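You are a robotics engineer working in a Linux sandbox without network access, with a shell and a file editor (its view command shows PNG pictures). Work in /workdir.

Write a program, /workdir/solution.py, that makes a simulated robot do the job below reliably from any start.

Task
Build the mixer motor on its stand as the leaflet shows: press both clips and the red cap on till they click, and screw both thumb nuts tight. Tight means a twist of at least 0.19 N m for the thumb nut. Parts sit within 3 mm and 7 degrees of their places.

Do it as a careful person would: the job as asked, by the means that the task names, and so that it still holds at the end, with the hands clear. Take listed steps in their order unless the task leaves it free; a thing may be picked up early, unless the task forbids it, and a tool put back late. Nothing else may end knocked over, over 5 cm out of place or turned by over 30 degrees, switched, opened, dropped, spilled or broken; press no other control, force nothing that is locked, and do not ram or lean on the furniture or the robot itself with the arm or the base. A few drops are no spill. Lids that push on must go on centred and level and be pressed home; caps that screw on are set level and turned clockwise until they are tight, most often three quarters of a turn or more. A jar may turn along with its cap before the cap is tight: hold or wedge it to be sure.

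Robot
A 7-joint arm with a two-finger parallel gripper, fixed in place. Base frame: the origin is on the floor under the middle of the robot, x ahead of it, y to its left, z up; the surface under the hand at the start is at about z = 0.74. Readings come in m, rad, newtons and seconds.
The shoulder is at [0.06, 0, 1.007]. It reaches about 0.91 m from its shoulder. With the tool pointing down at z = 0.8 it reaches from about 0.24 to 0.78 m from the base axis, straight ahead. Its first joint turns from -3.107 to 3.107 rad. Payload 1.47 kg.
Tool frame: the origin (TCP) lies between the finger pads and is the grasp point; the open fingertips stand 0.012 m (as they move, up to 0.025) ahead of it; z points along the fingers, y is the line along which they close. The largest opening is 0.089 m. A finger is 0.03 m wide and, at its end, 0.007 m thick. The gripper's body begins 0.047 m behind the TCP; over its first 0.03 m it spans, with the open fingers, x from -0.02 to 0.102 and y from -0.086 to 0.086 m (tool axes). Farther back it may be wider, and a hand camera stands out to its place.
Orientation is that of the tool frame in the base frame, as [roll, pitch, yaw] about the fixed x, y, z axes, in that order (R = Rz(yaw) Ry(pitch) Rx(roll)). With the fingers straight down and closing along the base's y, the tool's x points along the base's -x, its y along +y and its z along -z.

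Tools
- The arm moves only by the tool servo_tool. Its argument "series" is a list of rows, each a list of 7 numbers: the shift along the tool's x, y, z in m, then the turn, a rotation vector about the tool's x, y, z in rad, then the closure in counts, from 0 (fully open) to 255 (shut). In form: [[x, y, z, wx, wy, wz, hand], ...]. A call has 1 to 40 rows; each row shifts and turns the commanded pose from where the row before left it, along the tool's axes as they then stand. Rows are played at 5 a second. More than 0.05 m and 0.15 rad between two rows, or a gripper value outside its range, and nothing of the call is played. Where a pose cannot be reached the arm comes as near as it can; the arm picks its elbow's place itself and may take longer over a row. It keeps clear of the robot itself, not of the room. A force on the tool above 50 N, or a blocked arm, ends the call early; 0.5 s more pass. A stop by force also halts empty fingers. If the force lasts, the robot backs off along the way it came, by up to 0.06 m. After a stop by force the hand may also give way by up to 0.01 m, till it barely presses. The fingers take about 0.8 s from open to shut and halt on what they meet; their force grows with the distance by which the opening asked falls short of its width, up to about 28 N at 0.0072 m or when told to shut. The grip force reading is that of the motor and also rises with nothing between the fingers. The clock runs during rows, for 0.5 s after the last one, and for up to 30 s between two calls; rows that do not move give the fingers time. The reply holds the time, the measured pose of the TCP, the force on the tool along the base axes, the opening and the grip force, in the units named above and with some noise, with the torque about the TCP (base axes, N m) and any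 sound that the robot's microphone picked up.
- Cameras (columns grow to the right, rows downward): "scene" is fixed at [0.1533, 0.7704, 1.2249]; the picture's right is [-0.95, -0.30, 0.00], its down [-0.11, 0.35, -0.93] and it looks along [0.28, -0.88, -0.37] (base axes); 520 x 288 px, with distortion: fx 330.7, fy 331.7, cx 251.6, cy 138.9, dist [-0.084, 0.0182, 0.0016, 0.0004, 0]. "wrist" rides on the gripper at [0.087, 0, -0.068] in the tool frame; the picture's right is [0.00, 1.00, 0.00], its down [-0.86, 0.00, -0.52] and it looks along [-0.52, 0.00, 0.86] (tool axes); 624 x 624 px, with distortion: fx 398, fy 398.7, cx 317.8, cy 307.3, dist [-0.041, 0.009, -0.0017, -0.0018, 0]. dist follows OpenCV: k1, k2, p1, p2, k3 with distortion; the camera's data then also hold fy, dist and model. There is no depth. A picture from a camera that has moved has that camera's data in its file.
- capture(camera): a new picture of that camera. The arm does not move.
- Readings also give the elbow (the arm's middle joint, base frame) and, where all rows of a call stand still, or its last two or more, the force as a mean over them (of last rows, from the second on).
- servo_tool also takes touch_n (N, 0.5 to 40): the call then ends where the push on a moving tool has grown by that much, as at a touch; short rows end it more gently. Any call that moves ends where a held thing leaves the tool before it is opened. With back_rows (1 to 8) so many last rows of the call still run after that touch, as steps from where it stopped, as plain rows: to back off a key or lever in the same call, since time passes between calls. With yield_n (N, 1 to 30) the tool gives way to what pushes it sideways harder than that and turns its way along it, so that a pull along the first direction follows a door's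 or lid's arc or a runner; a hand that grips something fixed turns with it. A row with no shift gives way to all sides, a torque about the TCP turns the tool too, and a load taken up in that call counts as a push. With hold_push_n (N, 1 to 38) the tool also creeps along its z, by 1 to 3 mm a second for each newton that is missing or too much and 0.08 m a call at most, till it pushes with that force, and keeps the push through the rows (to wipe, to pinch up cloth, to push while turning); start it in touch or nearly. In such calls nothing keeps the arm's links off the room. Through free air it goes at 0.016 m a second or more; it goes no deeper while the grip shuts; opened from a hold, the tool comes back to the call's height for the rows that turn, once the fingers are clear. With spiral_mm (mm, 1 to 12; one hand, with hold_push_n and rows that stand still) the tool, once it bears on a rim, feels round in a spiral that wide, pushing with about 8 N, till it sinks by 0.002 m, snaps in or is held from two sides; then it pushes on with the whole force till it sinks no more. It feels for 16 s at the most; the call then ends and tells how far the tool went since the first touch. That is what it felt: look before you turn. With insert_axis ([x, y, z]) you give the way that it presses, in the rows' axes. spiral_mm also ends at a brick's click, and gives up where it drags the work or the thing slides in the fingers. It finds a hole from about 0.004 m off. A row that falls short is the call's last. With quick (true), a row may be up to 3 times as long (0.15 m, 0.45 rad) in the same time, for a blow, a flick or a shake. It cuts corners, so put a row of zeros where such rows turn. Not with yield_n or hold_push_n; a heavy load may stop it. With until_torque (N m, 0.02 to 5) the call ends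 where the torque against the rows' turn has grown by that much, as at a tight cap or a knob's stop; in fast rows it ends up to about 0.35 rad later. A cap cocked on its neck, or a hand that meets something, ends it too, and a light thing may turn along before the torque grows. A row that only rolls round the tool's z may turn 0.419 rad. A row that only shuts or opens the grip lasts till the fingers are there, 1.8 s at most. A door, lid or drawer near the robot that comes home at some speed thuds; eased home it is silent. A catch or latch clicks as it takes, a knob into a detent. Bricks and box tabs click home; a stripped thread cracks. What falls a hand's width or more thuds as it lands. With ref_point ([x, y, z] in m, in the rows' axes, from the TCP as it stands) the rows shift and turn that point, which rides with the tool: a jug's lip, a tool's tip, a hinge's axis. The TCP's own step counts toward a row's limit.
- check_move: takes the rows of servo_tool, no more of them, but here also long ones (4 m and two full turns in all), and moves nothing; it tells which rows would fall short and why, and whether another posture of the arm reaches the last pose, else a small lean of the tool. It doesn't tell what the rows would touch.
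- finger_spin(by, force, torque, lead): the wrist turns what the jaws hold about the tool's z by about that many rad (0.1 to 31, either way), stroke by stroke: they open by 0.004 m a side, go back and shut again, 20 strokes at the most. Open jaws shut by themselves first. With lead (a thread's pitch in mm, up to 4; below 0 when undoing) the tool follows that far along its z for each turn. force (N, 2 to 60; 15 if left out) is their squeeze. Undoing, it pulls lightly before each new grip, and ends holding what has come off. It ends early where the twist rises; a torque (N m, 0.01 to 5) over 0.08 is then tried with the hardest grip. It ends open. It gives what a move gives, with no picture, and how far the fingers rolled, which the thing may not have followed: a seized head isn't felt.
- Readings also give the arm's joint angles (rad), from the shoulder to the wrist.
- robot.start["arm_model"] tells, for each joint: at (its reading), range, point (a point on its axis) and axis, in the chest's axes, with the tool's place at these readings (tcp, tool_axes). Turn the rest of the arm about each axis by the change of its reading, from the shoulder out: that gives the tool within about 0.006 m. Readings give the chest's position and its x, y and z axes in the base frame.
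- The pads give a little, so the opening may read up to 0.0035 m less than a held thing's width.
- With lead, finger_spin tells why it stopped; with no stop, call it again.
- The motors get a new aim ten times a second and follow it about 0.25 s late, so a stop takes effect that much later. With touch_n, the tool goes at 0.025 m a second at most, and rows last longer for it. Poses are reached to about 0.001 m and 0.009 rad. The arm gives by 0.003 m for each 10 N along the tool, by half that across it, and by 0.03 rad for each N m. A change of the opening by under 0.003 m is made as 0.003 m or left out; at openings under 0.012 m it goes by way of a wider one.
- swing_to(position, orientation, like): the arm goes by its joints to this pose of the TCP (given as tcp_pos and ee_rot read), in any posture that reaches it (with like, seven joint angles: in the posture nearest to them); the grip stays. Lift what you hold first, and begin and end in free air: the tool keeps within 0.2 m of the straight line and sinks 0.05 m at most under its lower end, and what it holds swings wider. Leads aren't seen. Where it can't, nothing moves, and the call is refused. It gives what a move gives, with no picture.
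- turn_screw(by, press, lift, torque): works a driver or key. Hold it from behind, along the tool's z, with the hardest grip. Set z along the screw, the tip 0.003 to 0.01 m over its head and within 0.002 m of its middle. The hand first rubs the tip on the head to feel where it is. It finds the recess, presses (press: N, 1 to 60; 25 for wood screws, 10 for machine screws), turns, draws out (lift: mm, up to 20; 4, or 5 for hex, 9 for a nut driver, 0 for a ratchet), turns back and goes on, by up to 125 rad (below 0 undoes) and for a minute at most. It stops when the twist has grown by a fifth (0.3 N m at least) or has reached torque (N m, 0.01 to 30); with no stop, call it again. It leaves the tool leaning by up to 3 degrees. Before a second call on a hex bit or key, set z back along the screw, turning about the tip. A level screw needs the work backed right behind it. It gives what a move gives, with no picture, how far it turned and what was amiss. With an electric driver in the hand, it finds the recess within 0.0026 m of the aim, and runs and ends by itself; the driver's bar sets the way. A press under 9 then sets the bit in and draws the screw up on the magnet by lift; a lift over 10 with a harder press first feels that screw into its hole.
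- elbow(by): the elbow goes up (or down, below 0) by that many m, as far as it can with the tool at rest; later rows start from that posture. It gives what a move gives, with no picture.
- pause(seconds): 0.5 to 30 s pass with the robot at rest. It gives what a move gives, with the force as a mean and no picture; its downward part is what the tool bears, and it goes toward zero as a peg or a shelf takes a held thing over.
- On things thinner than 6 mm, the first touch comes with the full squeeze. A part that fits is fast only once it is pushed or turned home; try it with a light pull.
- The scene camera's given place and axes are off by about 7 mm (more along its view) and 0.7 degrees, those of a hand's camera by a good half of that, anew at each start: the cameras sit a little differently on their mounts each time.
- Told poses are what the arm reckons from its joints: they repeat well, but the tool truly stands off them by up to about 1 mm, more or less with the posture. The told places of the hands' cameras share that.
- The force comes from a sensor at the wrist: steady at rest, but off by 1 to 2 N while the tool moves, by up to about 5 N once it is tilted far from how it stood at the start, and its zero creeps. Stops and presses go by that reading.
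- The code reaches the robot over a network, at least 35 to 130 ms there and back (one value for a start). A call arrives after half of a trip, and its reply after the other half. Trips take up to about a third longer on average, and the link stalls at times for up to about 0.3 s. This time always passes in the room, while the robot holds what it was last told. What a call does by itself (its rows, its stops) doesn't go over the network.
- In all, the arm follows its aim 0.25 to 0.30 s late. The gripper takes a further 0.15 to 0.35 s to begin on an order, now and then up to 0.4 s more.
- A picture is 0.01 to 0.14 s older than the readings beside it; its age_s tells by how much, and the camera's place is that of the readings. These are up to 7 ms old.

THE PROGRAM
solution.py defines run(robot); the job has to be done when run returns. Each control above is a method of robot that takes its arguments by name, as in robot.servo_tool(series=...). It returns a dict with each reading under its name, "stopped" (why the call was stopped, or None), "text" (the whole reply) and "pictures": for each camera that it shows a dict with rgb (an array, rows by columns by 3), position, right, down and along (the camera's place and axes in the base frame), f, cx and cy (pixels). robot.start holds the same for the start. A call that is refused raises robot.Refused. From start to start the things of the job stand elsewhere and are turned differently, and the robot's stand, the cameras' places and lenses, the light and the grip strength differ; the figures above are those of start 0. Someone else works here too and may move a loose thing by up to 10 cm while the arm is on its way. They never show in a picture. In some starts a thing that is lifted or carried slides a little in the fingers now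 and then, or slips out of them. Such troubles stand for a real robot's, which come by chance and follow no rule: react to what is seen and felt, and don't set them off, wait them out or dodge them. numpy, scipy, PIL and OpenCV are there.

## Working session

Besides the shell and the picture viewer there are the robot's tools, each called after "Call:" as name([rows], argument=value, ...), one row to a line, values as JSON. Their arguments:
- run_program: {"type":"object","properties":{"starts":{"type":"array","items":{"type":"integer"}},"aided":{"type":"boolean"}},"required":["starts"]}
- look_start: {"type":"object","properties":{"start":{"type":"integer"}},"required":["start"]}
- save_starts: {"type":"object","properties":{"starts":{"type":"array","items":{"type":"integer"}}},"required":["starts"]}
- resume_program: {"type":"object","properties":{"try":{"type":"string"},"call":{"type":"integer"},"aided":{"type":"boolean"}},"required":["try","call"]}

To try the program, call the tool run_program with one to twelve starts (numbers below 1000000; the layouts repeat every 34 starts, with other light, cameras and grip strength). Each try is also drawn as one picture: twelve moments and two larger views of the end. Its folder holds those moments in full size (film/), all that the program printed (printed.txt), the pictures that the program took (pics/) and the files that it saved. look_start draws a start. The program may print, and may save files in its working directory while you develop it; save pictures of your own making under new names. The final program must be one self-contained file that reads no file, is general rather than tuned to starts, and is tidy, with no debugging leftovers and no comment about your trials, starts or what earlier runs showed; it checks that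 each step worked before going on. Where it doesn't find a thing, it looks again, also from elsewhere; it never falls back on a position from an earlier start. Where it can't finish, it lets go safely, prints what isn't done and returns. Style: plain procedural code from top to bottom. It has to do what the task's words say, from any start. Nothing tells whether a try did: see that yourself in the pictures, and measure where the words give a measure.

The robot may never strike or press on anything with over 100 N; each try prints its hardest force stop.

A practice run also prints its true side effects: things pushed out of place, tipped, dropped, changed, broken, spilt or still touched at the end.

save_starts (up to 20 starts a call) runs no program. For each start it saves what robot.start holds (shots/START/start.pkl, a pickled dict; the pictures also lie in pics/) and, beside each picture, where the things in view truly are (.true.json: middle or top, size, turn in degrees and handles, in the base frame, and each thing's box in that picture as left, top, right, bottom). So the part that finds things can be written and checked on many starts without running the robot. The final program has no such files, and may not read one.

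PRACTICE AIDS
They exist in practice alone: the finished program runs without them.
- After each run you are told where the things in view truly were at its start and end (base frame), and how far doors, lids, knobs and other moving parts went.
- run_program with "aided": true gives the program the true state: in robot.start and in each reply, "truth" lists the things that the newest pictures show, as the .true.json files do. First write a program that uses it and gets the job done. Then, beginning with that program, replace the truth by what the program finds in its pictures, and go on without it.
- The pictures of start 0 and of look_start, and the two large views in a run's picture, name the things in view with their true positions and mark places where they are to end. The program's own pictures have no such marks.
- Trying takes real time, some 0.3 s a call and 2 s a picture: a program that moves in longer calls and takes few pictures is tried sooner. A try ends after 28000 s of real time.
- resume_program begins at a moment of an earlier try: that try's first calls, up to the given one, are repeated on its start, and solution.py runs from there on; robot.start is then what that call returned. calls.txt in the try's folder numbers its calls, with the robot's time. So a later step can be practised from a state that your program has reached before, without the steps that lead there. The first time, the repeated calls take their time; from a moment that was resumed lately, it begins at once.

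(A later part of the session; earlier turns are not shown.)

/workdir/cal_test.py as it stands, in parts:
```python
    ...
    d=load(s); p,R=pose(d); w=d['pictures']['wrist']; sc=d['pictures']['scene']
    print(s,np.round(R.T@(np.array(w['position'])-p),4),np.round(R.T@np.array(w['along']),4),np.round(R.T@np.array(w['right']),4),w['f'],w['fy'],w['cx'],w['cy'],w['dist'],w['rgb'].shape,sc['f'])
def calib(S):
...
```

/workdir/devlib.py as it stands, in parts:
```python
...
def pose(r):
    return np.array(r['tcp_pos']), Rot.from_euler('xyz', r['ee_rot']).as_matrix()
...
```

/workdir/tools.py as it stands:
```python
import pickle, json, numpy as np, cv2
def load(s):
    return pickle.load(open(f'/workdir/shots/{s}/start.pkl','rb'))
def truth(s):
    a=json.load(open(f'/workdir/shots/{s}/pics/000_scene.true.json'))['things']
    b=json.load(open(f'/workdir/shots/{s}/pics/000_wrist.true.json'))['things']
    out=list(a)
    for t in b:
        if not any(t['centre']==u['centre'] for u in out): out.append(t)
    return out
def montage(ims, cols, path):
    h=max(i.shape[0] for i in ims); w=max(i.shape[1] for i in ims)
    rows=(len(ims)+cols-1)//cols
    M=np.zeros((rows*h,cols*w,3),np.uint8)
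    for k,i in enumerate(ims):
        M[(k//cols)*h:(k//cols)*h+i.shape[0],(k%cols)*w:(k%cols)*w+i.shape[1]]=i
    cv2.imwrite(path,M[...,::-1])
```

```bash
mkdir -p /workdir/src; cd /workdir; cat > src/10_geometry.py <<'EOF'
"""Builds the mixer motor on its stand. Lengths are in millimetres, angles in degrees."""
import itertools
from types import SimpleNamespace as Record

import cv2
import numpy as np
from scipy.spatial import cKDTree
from scipy.spatial.transform import Rotation

# ---------------------------------------------------------------- poses and solids

X, Y, Z = np.eye(3)
DOWN = np.diag([-1.0, 1.0, -1.0])


def unit(v):
    return v / np.maximum(np.linalg.norm(v, axis=-1, keepdims=True), 1e-12)


def rot(axis, degrees):
    return cv2.Rodrigues(unit(np.asarray(axis, float)) * np.radians(degrees))[0]


def rotvec(R):
    return Rotation.from_matrix(R).as_rotvec()


def angle_of(R):
    return np.degrees(np.arccos(np.clip((np.trace(R[:3, :3]) - 1) / 2, -1, 1)))


def between(a, b):
    return np.degrees(np.arccos(np.clip(unit(a) @ unit(b), -1, 1)))


def turn_onto(a, b):
    """The shortest rotation that takes direction a to direction b."""
    axis = np.cross(a, b)
    if np.linalg.norm(axis) < 1e-9:
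        axis = np.cross(a, X if abs(a[0]) < 0.9 else Y)
    return rot(axis, between(a, b))


def frame(p=(0, 0, 0), R=None):
    T = np.eye(4)
    T[:3, 3] = p
    if R is not None:
        T[:3, :3] = R
    return T


def inverse(T):
    return frame(-T[:3, :3].T @ T[:3, 3], T[:3, :3].T)


def apply(T, points):
    return np.asarray(points, float) @ T[:3, :3].T + T[:3, 3]


def shifted(T, by):
    return frame(T[:3, 3] + by, T[:3, :3])


def heading(v):
    return np.degrees(np.arctan2(v[1], v[0]))


def box(x0, x1, y0, y1, z0, z1):
    return "box", (min(x0, x1), max(x0, x1), min(y0, y1), max(y0, y1), z0, z1)


def tube(outer, inner, z0, z1, x=0.0, y=0.0):
    return "tube", (x, y, outer, inner, z0, z1)


def distance_to(solids, P):
    """Signed distance of points from a union of solids."""
    best = np.full(P.shape[:-1], np.inf)
    x, y, z = P[..., 0], P[..., 1], P[..., 2]
    for kind, (a, b, c, d, z0, z1) in solids:
        dz = np.maximum(z0 - z, z - z1)
        if kind == "box":
            dx, dy = np.maximum(a - x, x - b), np.maximum(c - y, y - d)
        else:
            r = np.hypot(x - a, y - b)
            dx = dy = np.maximum(r - c, d - r) if d else r - c
        far = np.maximum(dx, 0) ** 2 + np.maximum(dz, 0) ** 2
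        if kind == "box":
            far = far + np.maximum(dy, 0) ** 2
        best = np.minimum(best, np.sqrt(far) + np.minimum(np.maximum(np.maximum(dx, dy), dz), 0))
    return best


def hidden(solids, P, eye, skin=0.12):
    """Tells for each point whether a solid stands between it and the eye."""
    D = eye - P
    D = np.where(np.abs(D) < 1e-9, 1e-9, D)
    cut = np.zeros(len(P), bool)

    def slab(axis, low, high):
        s, t = (low + skin - P[:, axis]) / D[:, axis], (high - skin - P[:, axis]) / D[:, axis]
        return np.minimum(s, t), np.maximum(s, t)

    def disc(x, y, radius):
        px, py = P[:, 0] - x, P[:, 1] - y
        square = D[:, 0] ** 2 + D[:, 1] ** 2
        middle = -(px * D[:, 0] + py * D[:, 1]) / square
        half = np.sqrt(np.maximum(middle ** 2 - (px ** 2 + py ** 2 - radius ** 2) / square, 0))
        return middle - half, middle + half

    for kind, (a, b, c, d, z0, z1) in solids:
        spans = [slab(2, z0, z1)] + ([slab(0, a, b), slab(1, c, d)] if kind == "box" else [disc(a, b, c - skin)])
        enter = np.maximum(np.max([s[0] for s in spans], 0), 0)
        leave = np.minimum(np.min([s[1] for s in spans], 0), 1)
        meets = enter < leave
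        if kind == "tube" and d:
            bore = disc(a, b, d + skin)
            meets &= (enter < bore[0]) | (leave > bore[1])
        cut |= meets
    return cut


def sharp_edges(solids, step):
    """Points on the edges of a union of solids, with the edges' directions."""
    points, ways = [], []
    for kind, (a, b, c, d, z0, z1) in solids:
        if kind == "box":
            limits = np.array([[a, b], [c, d], [z0, z1]])
            for axis, i, j in itertools.product(range(3), range(2), range(2)):
                n = max(int((limits[axis, 1] - limits[axis, 0]) / step), 1)
                P = np.zeros((n, 3))
                P[:, axis] = np.interp((np.arange(n) + 0.5) / n, [0, 1], limits[axis])
                P[:, axis - 1], P[:, axis - 2] = limits[axis - 1, i], limits[axis - 2, j]
                points.append(P)
                ways.append(np.tile(np.eye(3)[axis], (n, 1)))
        else:
            for radius, z in itertools.product((c, d) if d else (c,), (z0, z1)):
                t = np.linspace(0, 2 * np.pi, 4 * max(int(1.57 * radius / step), 3), endpoint=False)
                points.append(np.c_[a + radius * np.cos(t), b + radius * np.sin(t), z + 0 * t])
                ways.append(np.c_[-np.sin(t), np.cos(t), 0 * t])
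    P, W = np.vstack(points), np.vstack(ways)
    u = np.where(np.abs(W[:, 2:]) > 0.5, X, Z)
    v = np.cross(W, u)
    filled = sum(distance_to(solids, P + 0.15 * (i * u + j * v)) < 0 for i in (-1, 1) for j in (-1, 1))
    keep = filled % 2 == 1
    return P[keep], W[keep]


def flanks(solids, eye, step):
    """Points on the lines along which round solids turn away from the eye."""
    points = [np.zeros((0, 3))]
    for kind, (x, y, radius, _, z0, z1) in solids:
        away = np.hypot(eye[0] - x, eye[1] - y)
        if kind == "tube" and away > 1.05 * radius and z1 - z0 >= step:
            n = int((z1 - z0) / step)
            z = z0 + (np.arange(n) + 0.5) / n * (z1 - z0)
            for side in (-1, 1):
                t = np.arctan2(eye[1] - y, eye[0] - x) + side * np.arccos(radius / away)
                points.append(np.c_[x + radius * np.cos(t) + 0 * z, y + radius * np.sin(t) + 0 * z, z])
    return np.vstack(points)


def skin_points(solids, step):
    """Points spread over the surface of a union of solids."""
    points = []
    for kind, (a, b, c, d, z0, z1) in solids:
        def spread(low, high):
            return np.linspace(low, high, int((high - low) / step) + 2)
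        if kind == "box":
            points.append(np.stack(np.meshgrid(spread(a, b), spread(c, d), spread(z0, z1)), -1).reshape(-1, 3))
        else:
            for radius in spread(d, c):
                t, z = np.meshgrid(np.linspace(0, 2 * np.pi, int(6.3 * radius / step) + 6)[1:], spread(z0, z1))
                points.append(np.c_[a + radius * np.cos(t.ravel()), b + radius * np.sin(t.ravel()), z.ravel()])
    P = np.vstack(points)
    return P[distance_to(solids, P) > -0.2]


def shape(solids, step=1.5):
    points, ways = sharp_edges(solids, step)
    return Record(solids=solids, step=step, points=points, ways=ways)


EOF
cat > src/30_vision.py <<'EOF'
# ---------------------------------------------------------------- cameras and edge fitting

def make_view(picture):
    """A picture with its told camera pose and a copy prepared for finding edges."""
    axes = np.array([picture["right"], picture["down"], picture["along"]], float).T
    rgb = np.ascontiguousarray(picture["rgb"][..., :3], np.uint8)
    told = frame(np.array(picture["position"]) * 1000, Rotation.from_matrix(axes).as_matrix())
    return Record(rgb=rgb, told=told, pose=told, dist=np.array(picture.get("dist", [0] * 5), float),
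                  focal=np.array([picture["f"], picture.get("fy", picture["f"])], float),
                  centre=np.array([picture["cx"], picture["cy"]], float),
                  tone=cv2.GaussianBlur(np.sqrt(rgb.astype(np.float32) + 12) * 20, (0, 0), 0.7), blockers=[])


def project(view, points):
    C = (np.asarray(points, float) - view.pose[:3, 3]) @ view.pose[:3, :3]
    depth = np.maximum(C[..., 2], 1)
    x, y = np.clip(C[..., 0] / depth, -2, 2), np.clip(C[..., 1] / depth, -2, 2)
    k1, k2, p1, p2, k3 = view.dist
    r = x * x + y * y
    grow = 1 + r * (k1 + r * (k2 + r * k3))
    bent = [x * grow + 2 * p1 * x * y + p2 * (r + 2 * x * x), y * grow + p1 * (r + 2 * y * y) + 2 * p2 * x * y]
    return np.stack(bent, -1) * view.focal + view.centre


def on_level(view, pixels, z):
    """Where the sight lines through pixels meet the level z."""
    K = np.array([[view.focal[0], 0, view.centre[0]], [0, view.focal[1], view.centre[1]], [0, 0, 1]])
    flat = cv2.undistortPoints(np.array(pixels, float).reshape(-1, 1, 2), K, view.dist)[:, 0]
    rays = np.c_[flat, np.ones(len(flat))] @ view.pose[:3, :3].T
    eye = view.pose[:3, 3]
    return eye + rays * ((z - eye[2]) / np.minimum(rays[:, 2], -1e-3))[:, None]


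def in_picture(view, pixels, border=4):
    return np.all((pixels > border) & (pixels < np.array(view.rgb.shape[1::-1]) - 1 - border), -1)


def sample(image, pixels):
    flat = np.asarray(pixels, np.float32).reshape(-1, 2)
    padded = np.resize(flat, (-(-len(flat) // 1000) or 1, 1000, 2))
    values = cv2.remap(image, padded, None, cv2.INTER_LINEAR, borderMode=cv2.BORDER_REPLICATE)
    return values.reshape((-1,) + image.shape[2:])[:len(flat)].reshape(pixels.shape[:-1] + image.shape[2:])


def unblocked(view, points):
    """Tells which points are in the picture and not behind the fingers or another known thing."""
    free = in_picture(view, project(view, points))
    for solids, T in view.blockers:
        back = inverse(T)
        free &= ~hidden(solids, apply(back, points), apply(back, view.pose[:3, 3]))
    return free


def seen_edges(model, T, view):
    """The model's edge points that the view shows, in the model's axes, with the edges' directions."""
    eye = apply(inverse(T), view.pose[:3, 3])
    sides = flanks(model.solids, eye, model.step)
    P, W = np.vstack([model.points, sides]), np.vstack([model.ways, np.tile(Z, (len(sides), 1))])
    keep = ~hidden(model.solids, P, eye) & (np.linalg.norm(np.cross(W, unit(eye - P)), axis=1) > 0.2)
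    P, W = P[keep], W[keep]
    keep = unblocked(view, apply(T, P))
    return P[keep], W[keep]


def edge_pixels(view, T, P, W):
    pixels = project(view, apply(T, P))
    along = unit(project(view, apply(T, P + 0.2 * W)) - pixels)
    return pixels, along[:, ::-1] * [1, -1]


def nearest_edges(view, pixels, normals, reach):
    """Offset, along each normal, of the clearest edge near a pixel, and how sure that edge is."""
    steps = np.arange(-reach - 1, reach + 1.01, 0.5)
    line = pixels[:, None] + normals[:, None] * steps[:, None]
    along = (normals[:, ::-1] * [1, -1])[:, None]
    profile = (sample(view.tone, line) + sample(view.tone, line + along) + sample(view.tone, line - along)) / 3
    slope = np.sqrt(((profile[:, 2:] - profile[:, :-2]) ** 2).mean(-1))
    left, middle, right, steps = slope[:, :-2], slope[:, 1:-1], slope[:, 2:], steps[2:-2]
    sure = middle ** 2 / (middle ** 2 + 5.0 ** 2) * ((middle >= left) & (middle > right))
    best = np.argmax(sure * middle ** 0.3 * np.exp(-0.8 * (steps / reach) ** 2), 1)
    rows = np.arange(len(best))
    a, b, c = left[rows, best], middle[rows, best], right[rows, best]
    return steps[best] + 0.25 * np.clip((a - c) / np.minimum(a - 2 * b + c, -1e-6), -1, 1), sure[rows, best]


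def nudged(T, step):
    """T moved by a shift (mm) and a turn (degrees) about its own origin, both in base axes."""
    return frame(T[:3, 3] + step[:3], cv2.Rodrigues(np.radians(step[3:]))[0] @ T[:3, :3])


def edge_equations(view, T, P, W, reach):
    """How each edge pixel moves with the pose, how far it has to move, and its weight."""
    pixels, normals = edge_pixels(view, T, P, W)
    offset, sure = nearest_edges(view, pixels, normals, reach)
    world = apply(T, P)
    by_shift = np.stack([((project(view, world + 0.1 * e) - pixels) * normals).sum(1) * 10 for e in np.eye(3)], 1)
    by_turn = np.radians(np.cross(world - T[:3, 3], by_shift))
    return np.c_[by_shift, by_turn], offset, sure


def fit(model, T, views, slack, reaches=(5, 4, 3, 2, 2), axes=None):
    """Moves the pose T till the model's edges lie on the pictures' edges.

    slack is the doubt in T: three shifts and three turns, along `axes` if these are given.
    Returns the pose and the share of the edge points that found an edge.
    """
    both = np.kron(np.eye(2), np.eye(3) if axes is None else axes)
    prior = both @ np.diag(3 / np.maximum(np.array(slack, float), 1e-3) ** 2) @ both.T
    moved, match, edges = np.zeros(6), 0.0, []
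    for turn, reach in enumerate(reaches):
        if turn % 2 == 0:
            edges = [(view, *seen_edges(model, T, view)) for view in views]
        found = [edge_equations(view, T, P, W, reach) for view, P, W in edges if len(P)]
        if not found:
            return T, 0.0
        J, offset, sure = (np.concatenate(column) for column in zip(*found))
        step = np.zeros(6)
        for width in (0.6, 0.4, 0.3):
            weight = sure / (1 + ((offset - J @ step) / (width * reach)) ** 2) ** 2
            step = np.linalg.solve(J.T * weight @ J + prior, J.T * weight @ offset - prior @ moved)
        T, moved = nudged(T, step), moved + step
        match = np.sum(sure * np.exp(-0.5 * ((offset - J @ step) / 0.8) ** 2)) / (len(sure) + 5)
    return T, match


EOF
cat > mk.sh <<'EOF'
#!/bin/bash
cd /workdir; cat src/*.py > lib.py
EOF
chmod +x mk.sh; ./mk.sh
cat > measure.py <<'EOF'
from lib import *
from tools import *
def load_views(path,x):
    S=pickle.load(open(path,'rb')); out=[]
    for s in S:
        v=make_view(s); v.tag=s['tag']; v.read=s['read']
        if s['rgb'].shape[0]==624: v.pose=v.told@frame(x[:3],Rotation.from_rotvec(np.array(x[3:])*1e-3).as_matrix())
        out.append(v)
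    return out
def overlay(v,items,centre=None,half=None,size=480,col=(255,0,255)):
    pts=[]
    for m,T in items:
        P,W=seen_edges(m,T,v); pts.append(project(v,apply(T,P)))
    pts=np.vstack(pts)
    if centre is None: centre=(pts.min(0)+pts.max(0))/2
    if half is None: half=(pts.max(0)-pts.min(0)).max()/2+8
    k=size/(2*half); o=centre-half
    im=cv2.warpAffine(v.rgb,np.array([[k,0,-k*o[0]],[0,k,-k*o[1]]]),(size,size),flags=cv2.INTER_CUBIC)
    for p in (pts-o)*k: cv2.circle(im,(int(p[0]*16),int(p[1]*16)),12,col,-1,cv2.LINE_AA,4)
    return im
def carry(S0,S1,P):
    """moves sample points from solids S0 to solids S1"""
    D=np.array([np.abs(distance_to([s],P)) for s in S0]); out=P.copy()
    for i,((kind,a),(_,b)) in enumerate(zip(S0,S1)):
        if kind=='box': onedge=sum((np.abs(P[:,k,None]-np.array(a[2*k:2*k+2])).min(1)<1e-4)*1 for k in range(3))>=2
        else:
            r=np.hypot(P[:,0]-a[0],P[:,1]-a[1]); onedge=(np.abs(r-a[2])<1e-4)|(np.abs(r-a[3])<1e-4)
        m=(D[i]<1e-4)&onedge; Q=P[m].copy()
        Q[:,2]=b[4]+(Q[:,2]-a[4])/(a[5]-a[4])*(b[5]-b[4])
        if kind=='box':
            for k in (0,1): Q[:,k]=b[2*k]+(Q[:,k]-a[2*k])/(a[2*k+1]-a[2*k])*(b[2*k+1]-b[2*k])
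        else:
            d=Q[:,:2]-a[:2]; r=np.linalg.norm(d,axis=1)
            Q[:,:2]=b[:2]+d/r[:,None]*np.where(np.abs(r-a[2])<1e-4,b[2],b[3])[:,None]
        out[m]=Q
    return out
def fitparams(fn,par,T,views,slack=(5,5,0.001,0.001,0.001,5),reaches=(5,4,3,3,2,2,2,2),step=1.0,viewslack=0.4,pslack=2.0):
    par=dict(par); keys=list(par); n=len(keys); sh=np.zeros((len(views),2))
    for reach in reaches:
        S0=fn(**par); m=shape(S0,step); rows=[]
        for vi,v in enumerate(views):
            P,W=seen_edges(m,T,v)
            if not len(P): continue
            J,off,sure=edge_equations(v,T,P,W,reach)
            Jp=np.zeros((len(P),n)); Jv=np.zeros((len(P),2*len(views)))
            for k,key in enumerate(keys):
                Q=carry(S0,fn(**{**par,key:par[key]+0.01}),P)
                Jp[:,k]=(((Q-P)@T[:3,:3].T)*J[:,:3]).sum(1)*100
            Jv[:,2*vi:2*vi+2]=-J[:,:3]@v.pose[:3,:2]
            rows.append((np.c_[J,Jp,Jv],off,sure))
        J,off,sure=(np.concatenate(c) for c in zip(*rows))
        pr=np.diag(3/np.r_[slack,[pslack]*n,[viewslack]*(2*len(views))]**2); s=np.zeros(J.shape[1])
        mv=np.r_[np.zeros(6+n),sh.ravel()]
        for w in (0.6,0.4,0.3):
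            wt=sure/(1+((off-J@s)/(w*reach))**2)**2
            s=np.linalg.solve(J.T*wt@J+pr,J.T*wt@off-pr@mv)
        T=nudged(T,s[:6]); d=s[6+n:].reshape(-1,2); sh+=d
        for v,e in zip(views,d): v.pose=shifted(v.pose,v.pose[:3,:2]@e)
        for k,key in enumerate(keys): par[key]+=s[6+k]
    sd=np.sqrt(np.diag(np.linalg.inv(J.T*wt@J+pr)))
    print({k:(round(float(v),1) if sd[6+i]<0.5 else f'{v:.1f}?') for i,(k,v) in enumerate(par.items())},T[:3,3].round(1),round(heading(T[:3,0]),1),'viewshift',np.abs(sh).max().round(2))
    return par,T,shape(fn(**par),step*1.5)
def tri(views,pix):
    A=np.zeros((3,3));b=np.zeros(3)
    for v,p in zip(views,pix):
        d=unit(on_level(v,[p],0)[0]-v.pose[:3,3]); M=np.eye(3)-np.outer(d,d); A+=M;b+=M@v.pose[:3,3]
    return np.linalg.solve(A,b)
X0=[-0.25,-0.92,1.19,8.66,6.58,-2.48]; X1=[-1.16,1.13,2.88,-6.23,4.21,0.72]
EOF
python3 -c "
from measure import *
V=load_views('runs/005_start0/shots.pkl',X0)
o=np.array([112,100])
f=lambda i,x,y:(V[i],np.array([x%400,y%400])+o)
for name,L in (('hole',[f(0,185,162),f(3,1431,194),f(5,592,609),f(9,636,1027)]),('studL',[f(0,238,302),f(3,1379,310),f(9,566,1077)]),('studR',[f(0,101,241),f(3,1516,310),f(9,760,1075)]),('bolt',[f(0,140,79),f(9,712,1076)]),('bolt2',[f(0,221,220),f(9,559,976),f(3,1360,148)]),('corner',[f(9,548,964),f(3,1350,134)]),('corner',[f(9,724,964),f(3,1515,134)]),('foot',[f(9,580,1027),f(3,1383,194),f(0,227,184)])):
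    print(name,tri(*zip(*L)).round(1))
"
```

```text
hole [ 555.  -174.7  757.5]
studL [ 555.3 -138.2  887.6]
studR [ 555.8 -212.5  887.1]
bolt [ 517.7 -231.8  751.4]
bolt2 [ 590.4 -119.3  748.4]
corner [ 599.3 -111.   742.4]
corner [ 600.3 -240.7  742.5]
foot [ 554.6 -136.   757.3]
```

```bash
cd /workdir; cat > m1.py <<'EOF'
from measure import *
V=load_views('runs/005_start0/shots.pkl',X0)
def stand(a=65,b=45,t=6,R=29.5,h=22,seat=13.5,floor=16,hole=5.5,ex=45,ey=7,eh=22,s=38,sr=3,top=148,bx=55,by=36,br=4.5,bh=10):
    S=[box(-a,a,-b,b,0,t),tube(R,seat,t,h),tube(seat,hole,t,floor)]
    for k in (-1,1):
        S+=[box(k*27,k*ex,-ey,ey,t,eh),tube(sr,0,eh,top,k*s)]+[tube(br,0,t,bh,k*bx,j*by) for j in (-1,1)]
    return S
import inspect
def defaults(f): return {k:float(v.default) for k,v in inspect.signature(f).parameters.items()}
if __name__=='__main__':
    T=frame([555,-175,740],rot(Z,-90))
    par,T,m=fitparams(stand,defaults(stand),T,V[:11],step=2)
    montage([overlay(V[i],[(m,T)],size=640) for i in (0,3,9)]+[overlay(V[i],[(m,T)],size=640,centre=project(V[i],apply(T,[0,0,15])),half=65) for i in (2,5,7)],3,'tmp/a.png')
EOF
python3 m1.py
```

```text
{'a': 64.9, 'b': 44.8, 't': 3.8, 'R': 32.0, 'h': 20.6, 'seat': 14.2, 'floor': 14.3, 'hole': 5.4, 'ex': 46.1, 'ey': 8.0, 'eh': 19.5, 's': 38.0, 'sr': 2.8, 'top': 145.4, 'bx': 56.1, 'by': 36.1, 'br': 4.3, 'bh': 8.3} [ 555.  -175.1  740. ] -89.9 viewshift 0.48
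```

View /workdir/tmp/a.png

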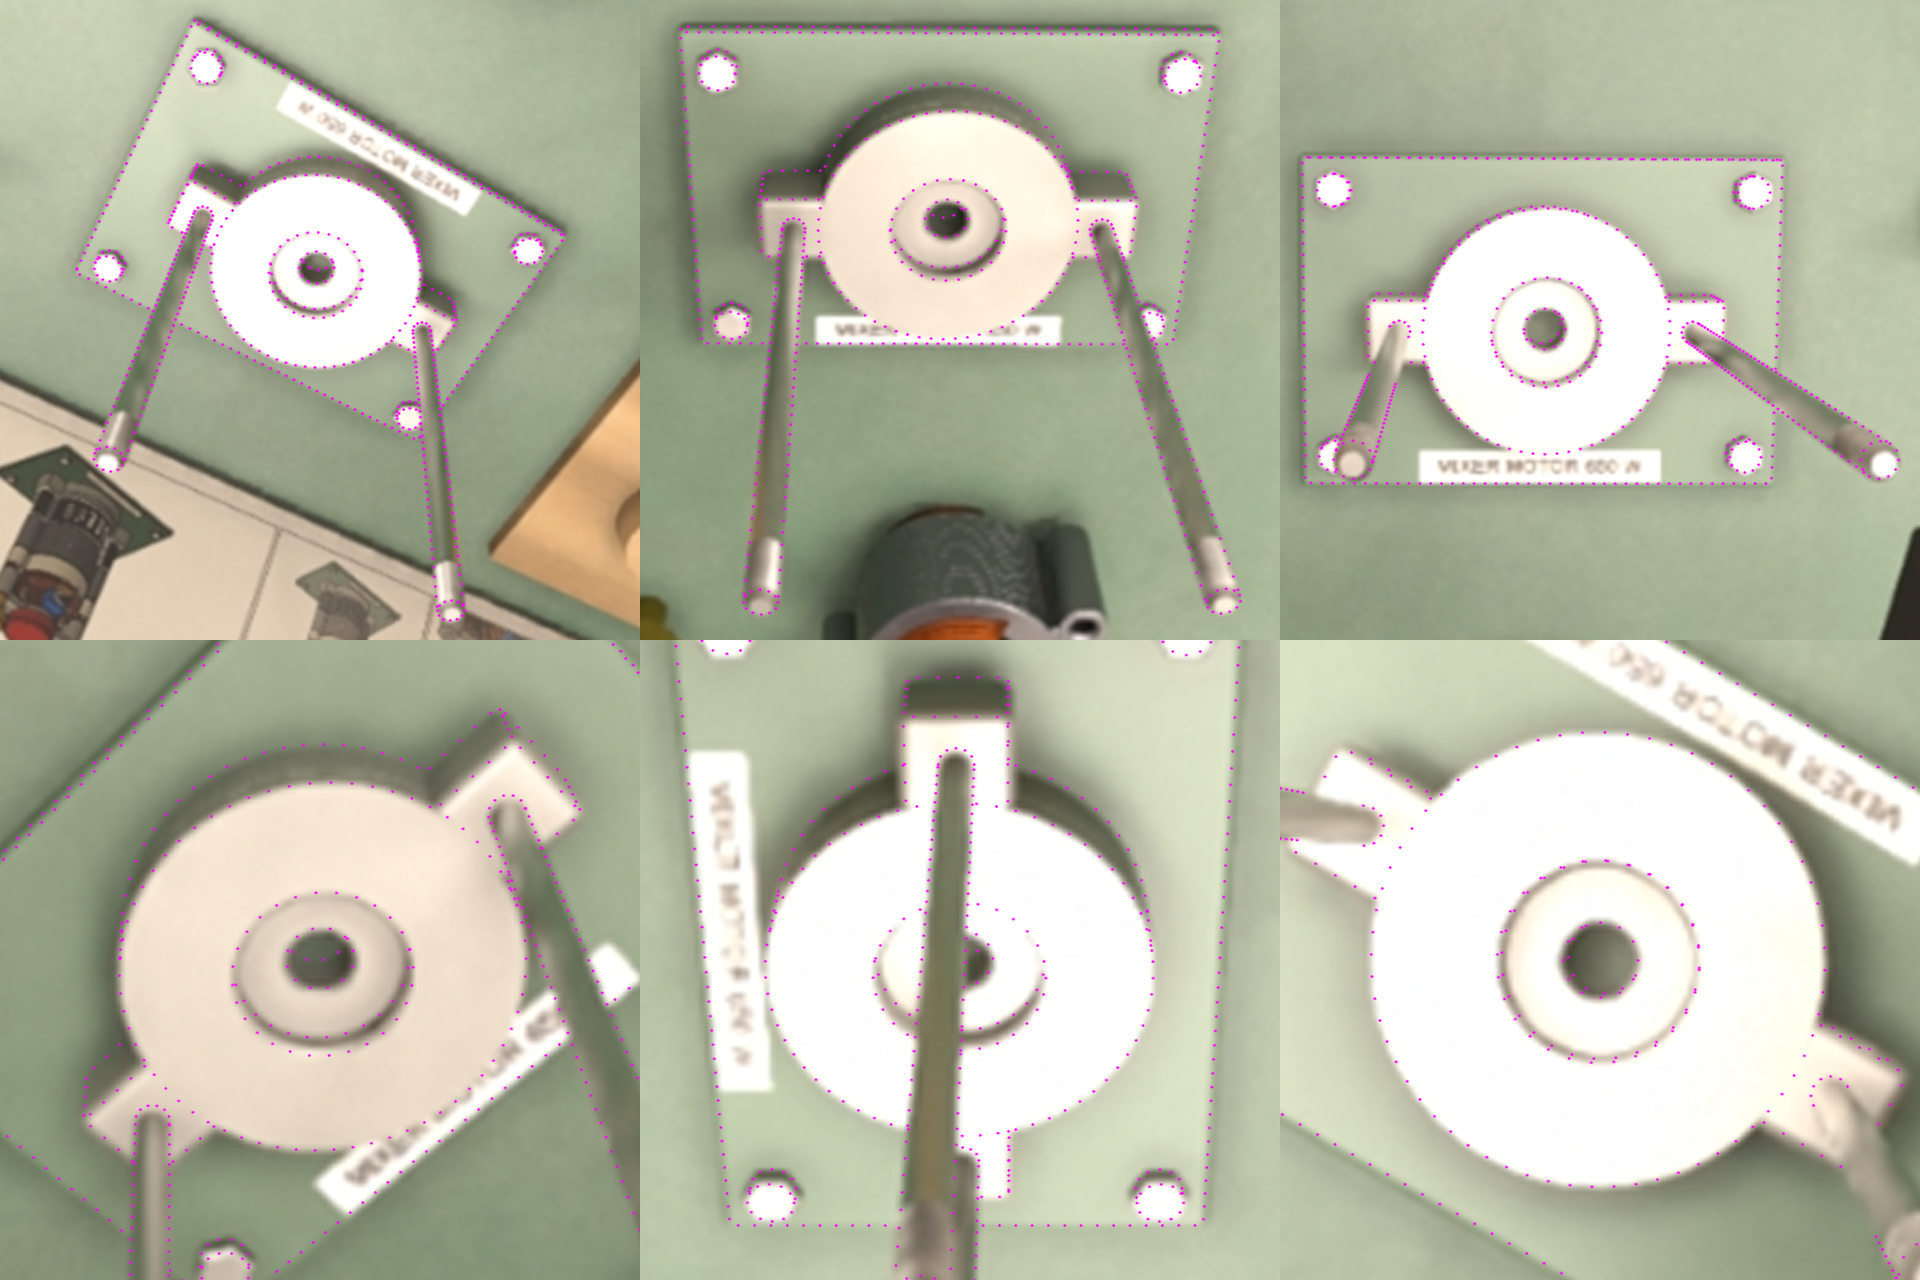

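```bash
cd /workdir; cat > m2.py <<'EOF'
from m1 import *
V1=load_views('runs/006_start1/shots.pkl',X1)
def vs(V,tag): return [v for v in V if v.tag==tag]
def ears(er,eh,z0,z1,w,R,z2=None,s=38):
    S=[]
    for k in (-1,1): S+=[tube(er,eh,z0,z1,k*s),box(k*(R-1),k*(s-er+1),-w,w,z0,z1 if z2 is None else z2)]
    return S
def baffle(R=29.5,r=27,h=30,er=7,eh=3.8,w=4,s=38): return [tube(R,r,0,h)]+ears(er,eh,0,h,w,R,s=s)
def collar(R=29.5,r=26,h=18,er=7,eh=3.8,w=4,s=38): return [tube(R,r,0,h)]+ears(er,eh,0,h,w,R,s=s)
def stator(R=29.5,r=19,z0=7,h=47,er=7,eh=3.8,w=4,s=38): return [tube(R,r,z0,h)]+ears(er,eh,z0,h,w,R,s=s)
def bridge(R=17,seat=14,hole=7,z0=22,floor=26,top=33,er=7,eh=3.8,et=28,w=5.5,a0=22,s=38):
    S=[tube(R,seat,z0,top),tube(seat,hole,z0,floor)]
    for k in (-1,1): S+=[tube(er,eh,0,et,k*s),box(k*(R-2),k*(s-er+2.5),-w,w,a0,et)]
    return S
def nut(R=13,h0=17,r=6,hole=3.2,top=28): return [tube(R,hole,h0,top),tube(r,hole,0,h0)]
def bearing(R=13,a=11.3,b=7,hole=5,h=8): return [tube(R,a,0,h),tube(a,b,0,h-.5),tube(b,hole,0,h)]
def choke(R=5.5,h=18): return [tube(R,0,0,h)]
def clip(a=9,b=6.5,h=13,t=2,leg=2): return [box(-a,a,-b,b,h-t,h),box(-a,-a+leg,-b,b,0,h-t),box(a-leg,a,-b,b,0,h-t)]
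def brush(a=8,b=8.5,h=8): return [box(-a,a,-b,b,0,h)]
def cap(R=20,r=18,h=13,c=11.5): return [tube(R,0,0,c),tube(r,0,c,h)]
def plate(R=29.5,r=12.5,t=3,er=7,eh=3.8,w=4,s=38,cx=21,cr=7.8,ci=6.2,ch=10,tx=8,ty=32.5,y0=13,y1=32,wi=4.7,wo=6.2,wh=12,bt=1.5):
    S=[tube(R,r,0,t)]+ears(er,eh,0,t,w,R,s=s)
    for k in (-1,1):
        S+=[tube(cr,ci,t,ch,k*cx),box(-tx,tx,k*27,k*ty,0,t),box(-wo,-wi,k*y0,k*y1,t,wh),box(wi,wo,k*y0,k*y1,t,wh),box(-wi,wi,k*(y1-bt),k*y1,t,wh)]
    return S
if __name__=='__main__':
  ims=[]
  for fn,views,p,yaw,flip in ((baffle,vs(V,'baffle'),(523,-403,740),84,0),(collar,vs(V,'collar'),(421,-349,740),85,0),(stator,vs(V,'stator'),(424,-182,740),118,0),(bridge,vs(V,'bridge'),(539,-496,740),7,0),(plate,vs(V1,'plate'),(474,5,740),85,0),(nut,vs(V,'nut'),(404,-86,740),0,0),(nut,vs(V,'nut180')+[V[7],V[3]],(585,-296,768),0,1),(bearing,vs(V,'bearing'),(373,73,740),0,0),(choke,vs(V,'choke'),(427,103,749),0,0),(clip,vs(V,'clip'),(572,126,749),74,0),(brush,vs(V1,'brush'),(515,33,740),-48,0),(cap,vs(V1,'cap'),(384,220,749),0,0)):
    print(fn.__name__,end=' ')
    T=frame(p,rot(Z,yaw)@rot(X,180*flip))
    T,_=fit(shape(fn()),T,views,(3,3,.01,.01,.01,3))
    par,T,m=fitparams(fn,defaults(fn),T,views,reaches=(3,3,2,2,2,2,2,2))
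    ims+=[overlay(v,[(m,T)],size=400) for v in (views[1:3] if fn in(bridge,plate,stator) and len(views)>2 else views[:2] if fn in (bridge,cap) else views[1:2])]
  montage(ims,4,'tmp/a.png')
EOF
python3 m2.py
```

```text
baffle {'R': 29.4, 'r': 26.9, 'h': 30.1, 'er': 6.9, 'eh': 4.4, 'w': 4.1, 's': 38.0} [ 523.  -403.1  740. ] 84.2 viewshift 0.35
collar {'R': 29.9, 'r': 26.0, 'h': 16.2, 'er': 7.2, 'eh': 3.2, 'w': 4.3, 's': 38.2} [ 420.4 -349.5  740. ] 85.3 viewshift 0.7
stator {'R': 29.2, 'r': 19.3, 'z0': 8.7, 'h': 45.1, 'er': 6.7, 'eh': 4.4, 'w': 4.0, 's': 38.0} [ 424.  -182.8  740. ] 118.4 viewshift 0.34
bridge {'R': 16.8, 'seat': 14.1, 'hole': 7.1, 'z0': 21.5, 'floor': 26.4, 'top': 33.2, 'er': 6.8, 'eh': 3.3, 'et': 27.0, 'w': 5.8, 'a0': 21.7, 's': 38.0} [ 538.9 -495.8  740. ] 7.3 viewshift 0.43
plate {'R': 29.5, 'r': 12.3, 't': 4.1, 'er': 7.0, 'eh': 3.5, 'w': 4.0, 's': 38.0, 'cx': 21.6, 'cr': 7.5, 'ci': 5.8, 'ch': 10.5, 'tx': 8.0, 'ty': 32.4, 'y0': 12.7, 'y1': 31.4, 'wi': 5.2, 'wo': 6.3, 'wh': 11.5, 'bt': 1.1} [473.1   4.9 740. ] 84.9 viewshift 0.69
nut {'R': 12.6, 'h0': 16.4, 'r': 6.3, 'hole': 3.4, 'top': 28.0} [403.6 -86.2 740. ] 0.0 viewshift 0.58
nut {'R': 12.2, 'h0': 15.9, 'r': 6.2, 'hole': 3.4, 'top': 28.3} [ 585.5 -296.   768. ] -0.0 viewshift 0.31
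bearing {'R': 12.7, 'a': 11.1, 'b': 7.0, 'hole': 5.3, 'h': 8.2} [372.9  72.8 740. ] -0.0 viewshift 0.44
choke {'R': 5.3, 'h': 16.5} [426.7 102.4 749. ] -0.0 viewshift 0.34
clip {'a': 8.6, 'b': 6.4, 'h': 13.2, 't': 0.4, 'leg': 1.6} [571.4 125.8 749. ] 74.1 viewshift 0.11
brush {'a': 8.3, 'b': 7.9, 'h': 7.8} [514.1  33.3 740. ] -49.4 viewshift 0.36
cap {'R': 20.0, 'r': 18.3, 'h': 14.1, 'c': 10.3} [383.9 220.5 749. ] 0.0 viewshift 0.2
```

View /workdir/tmp/a.png

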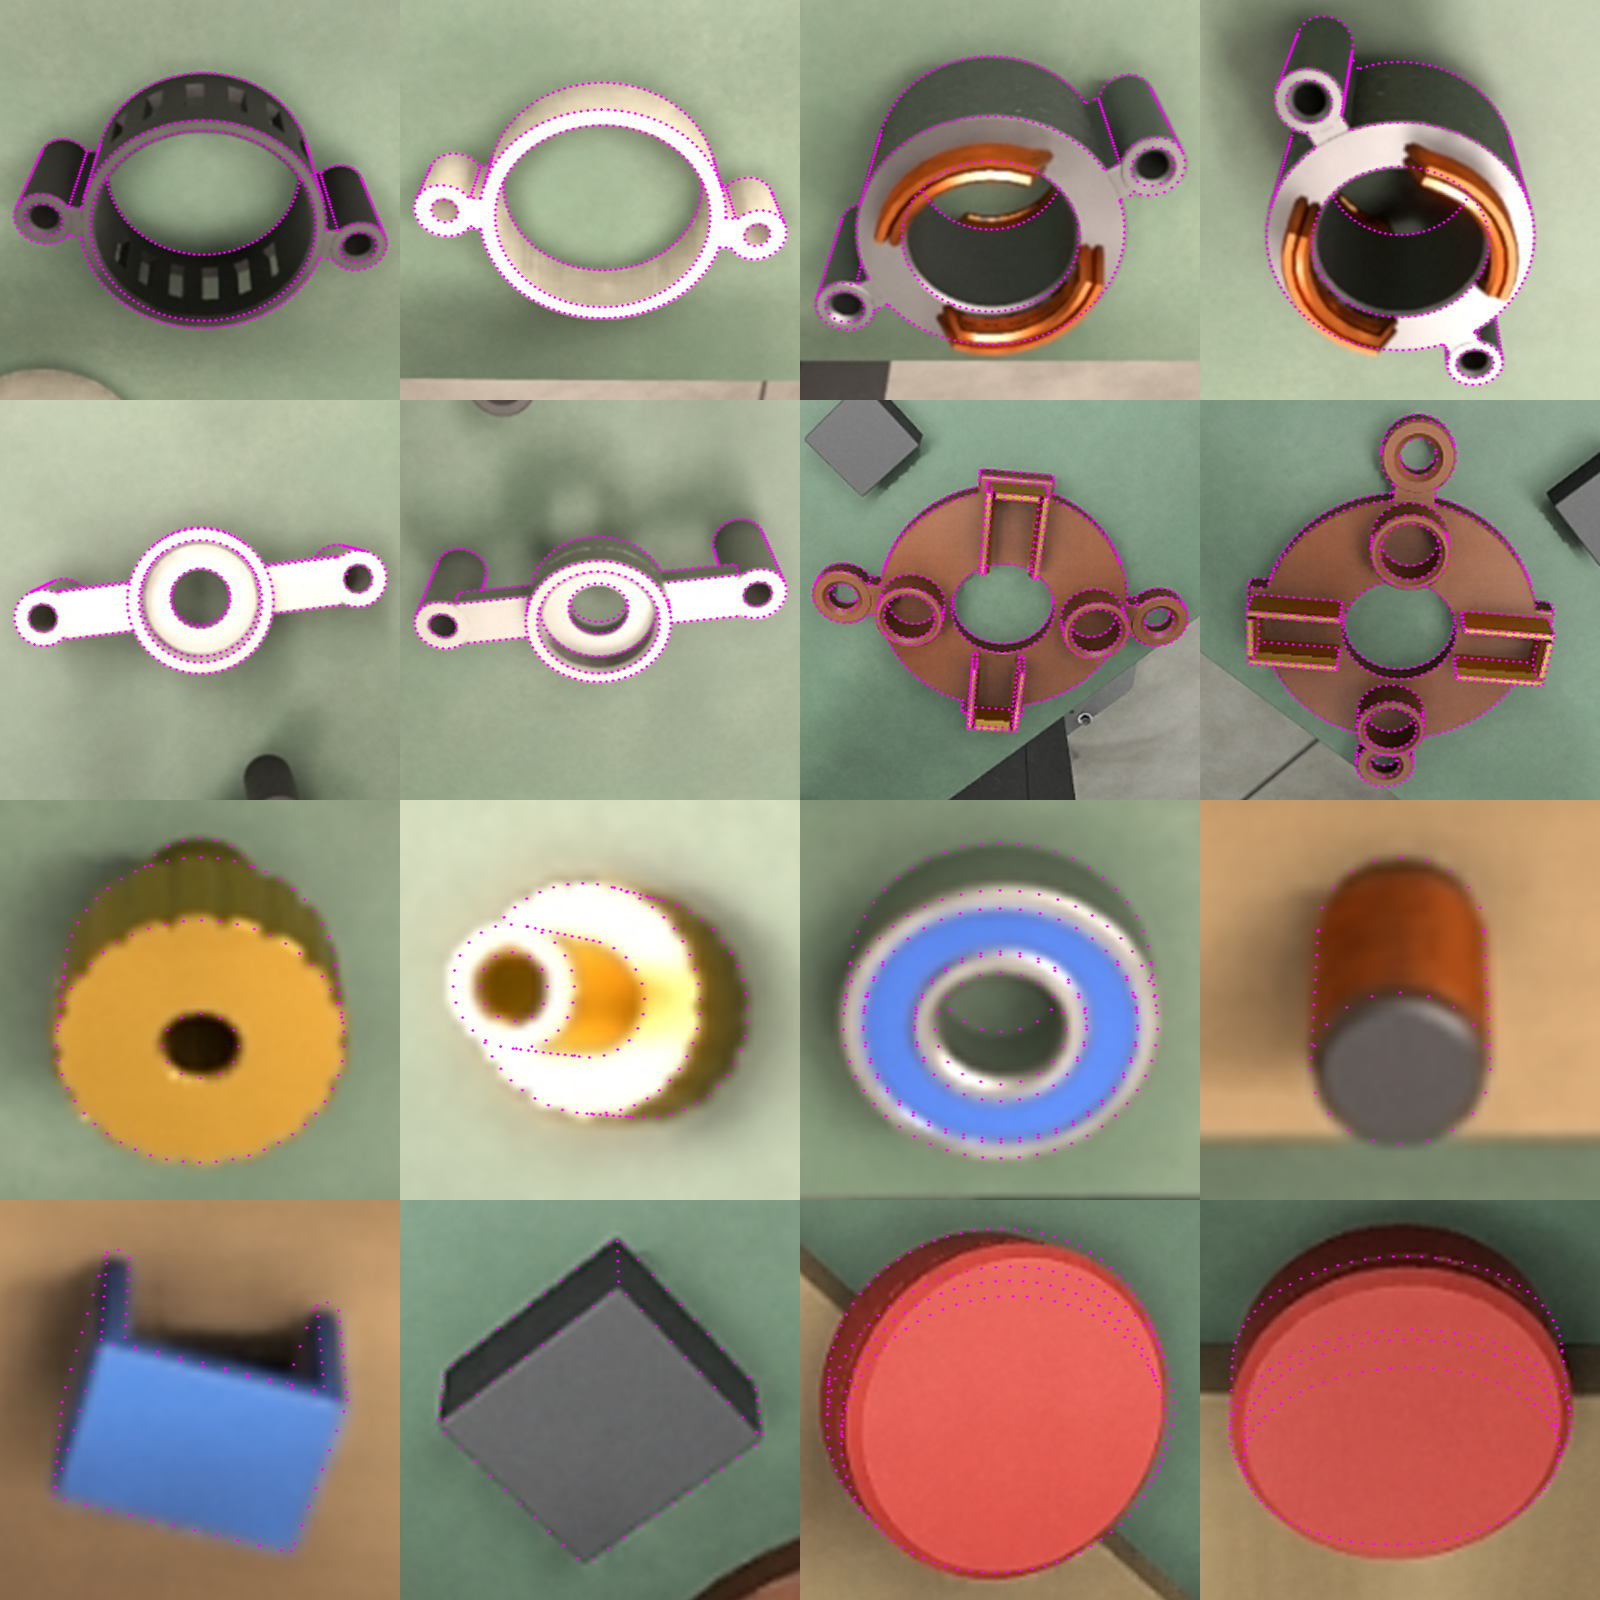

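```bash
cd /workdir
cat > m3.py <<'EOF'
from m2 import *
def rect(v,o,up,right,x0,x1,y0,y1,k=4):
    xs,ys=np.meshgrid(np.arange(x0,x1,1/k),np.arange(y1,y0,-1/k))
    im=sample(v.rgb,project(v,o+xs[...,None]*right+ys[...,None]*up)).copy()
    for y in range(int(np.ceil(y0/10))*10,y1,10):
        cv2.line(im,(0,int((y1-y)*k)),(im.shape[1],int((y1-y)*k)),(255,255,0) if y%50==0 else (0,255,255),1); cv2.putText(im,str(y),(0,int((y1-y)*k)),0,0.4,(255,0,0),1)
    for x in range(int(np.ceil(x0/10))*10,x1,10):
        cv2.line(im,(int((x-x0)*k),0),(int((x-x0)*k),im.shape[0]),(255,255,0) if x%50==0 else (0,255,255),1)
    return im
def armature(fr=24.5,f0=16,f1=24,cr=17.5,c0=42,c1=78,wr=15,w1=88,mr=11.5,m0=98,m1=120,sr=6.5,s1=128,tr=5,top=139):
    return [tube(5,0,0,f0),tube(fr,0,f0,f1),tube(12,0,f1,c0),tube(cr,0,c0,c1),tube(wr,0,c1,w1),tube(8,0,w1,m0),tube(mr,0,m0,m1),tube(sr,0,m1,s1),tube(tr,0,s1,top)]
if __name__=='__main__':
    A=vs(V1,'arm'); o=np.array([275.5,175,740]); ims=[]
    for v in (A[3],A[1]):
        d=v.pose[:3,3]-o; ims.append(rect(v,o,Z,unit(np.cross(Z,d)),-35,35,-20,150,5))
    G=load_views('runs/006_start0/shots.pkl',X0)
    def tool(v): return frame(np.array(v.read['tcp_pos'])*1e3,Rotation.from_euler('xyz',v.read['ee_rot']).as_matrix())
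    T=tool(G[0]); ims.append(rect(G[0],T[:3,3],-T[:3,2],T[:3,1],-100,100,-40,200,3.5))
    T=tool(G[5]); ims.append(rect(G[5],T[:3,3],-T[:3,2],T[:3,0],-70,120,-40,200,3.5))
    H=max(i.shape[0] for i in ims)
    cv2.imwrite('tmp/a.png',np.hstack([np.pad(i,((0,H-i.shape[0]),(0,0),(0,0))) for i in ims])[...,::-1])
EOF
python3 m3.py
```

```text
(no output)
```

View /workdir/tmp/a.png

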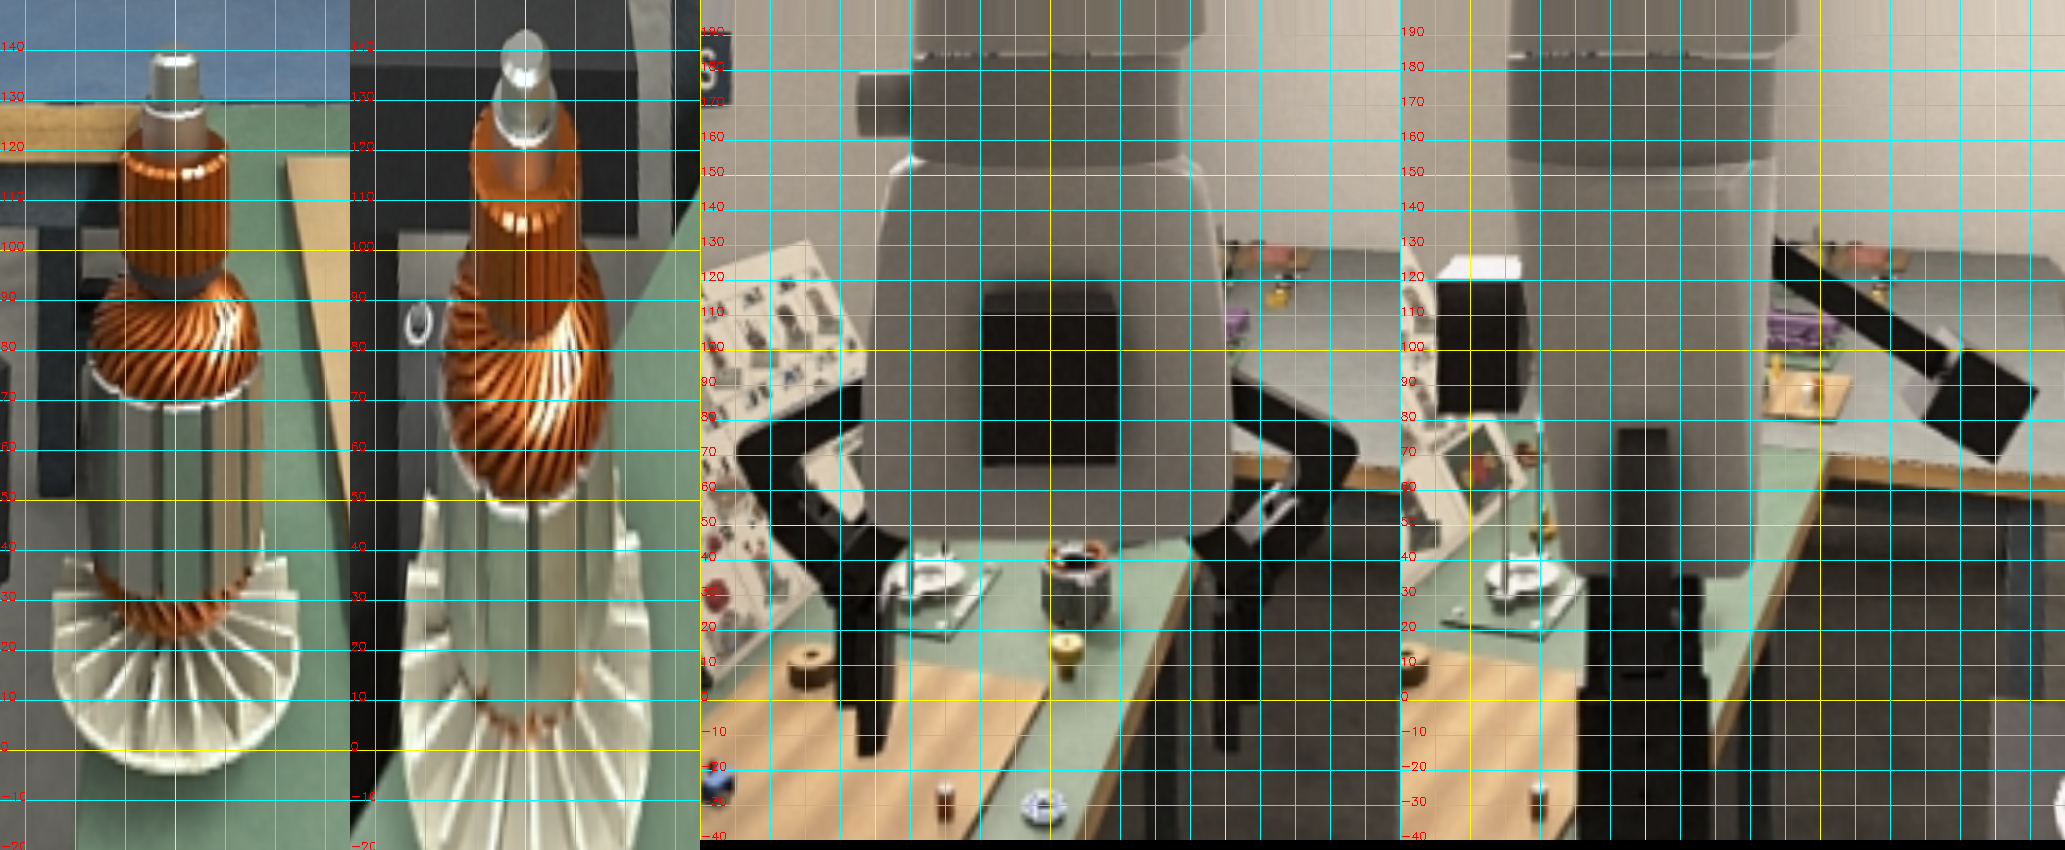

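```bash
cd /workdir; cat > m4.py <<'EOF'
from m3 import *
G=load_views('runs/006_start0/shots.pkl',X0)
NOM=frame([86.6,0,-68.3],Rotation.from_matrix(np.array([[0,1,0],[-0.8557,0,-0.5175],[-0.5175,0,0.8557]]).T).as_matrix())
def tip(w): return -29.9+np.sqrt(55**2-(w/2-9)**2)
def fingers(w,a=15,t=7,pad=1.5,pa=14.5,dz=0,pz=1,step=14,t2=14,a2=15,y0=0):
    z=tip(w)+dz; S=[]; h=w/2+y0
    for k in (-1,1):
        S+=[box(-pa,pa,k*h,k*(h+pad),z-38,z-pz),box(-a,a,k*(h+pad),k*(h+t),z-40,z),box(-a2,a2,k*(h+t),k*(h+t2),z-40,z-step)]
    return S
if __name__=='__main__':
    ims=[]
    for i in (8,11,13,16):
        v=G[i]; v.pose=NOM@inverse(v.told)@v.pose; w=v.read['grip_width']*1e3
        v.rgb=(255*(v.rgb/255.)**0.6).astype(np.uint8)
        for k in ((-1,1) if i<13 else (0,)):
            ims.append(overlay(v,[(shape(fingers(w),1),np.eye(4))],centre=project(v,[0,k*(w/2+3),tip(w)-8]),half=85,size=620))
    montage(ims,3,'tmp/a.png')
    print([round(v.read['grip_width']*1e3,1) for v in V])
EOF
python3 m4.py
```

```text
[88.8, 88.8, 88.8, 88.8, 88.8, 88.8, 88.8, 88.8, 88.8, 88.8, 88.8, 88.8, 88.8, 88.8, 88.8, 88.8, 88.8, 88.8, 88.8, 88.8, 88.8, 88.8, 88.8, 88.8, 88.8, 88.8, 88.8, 88.8, 88.8, 88.8, 88.8, 88.8, 88.8, 88.8, 88.8, 88.8]
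```

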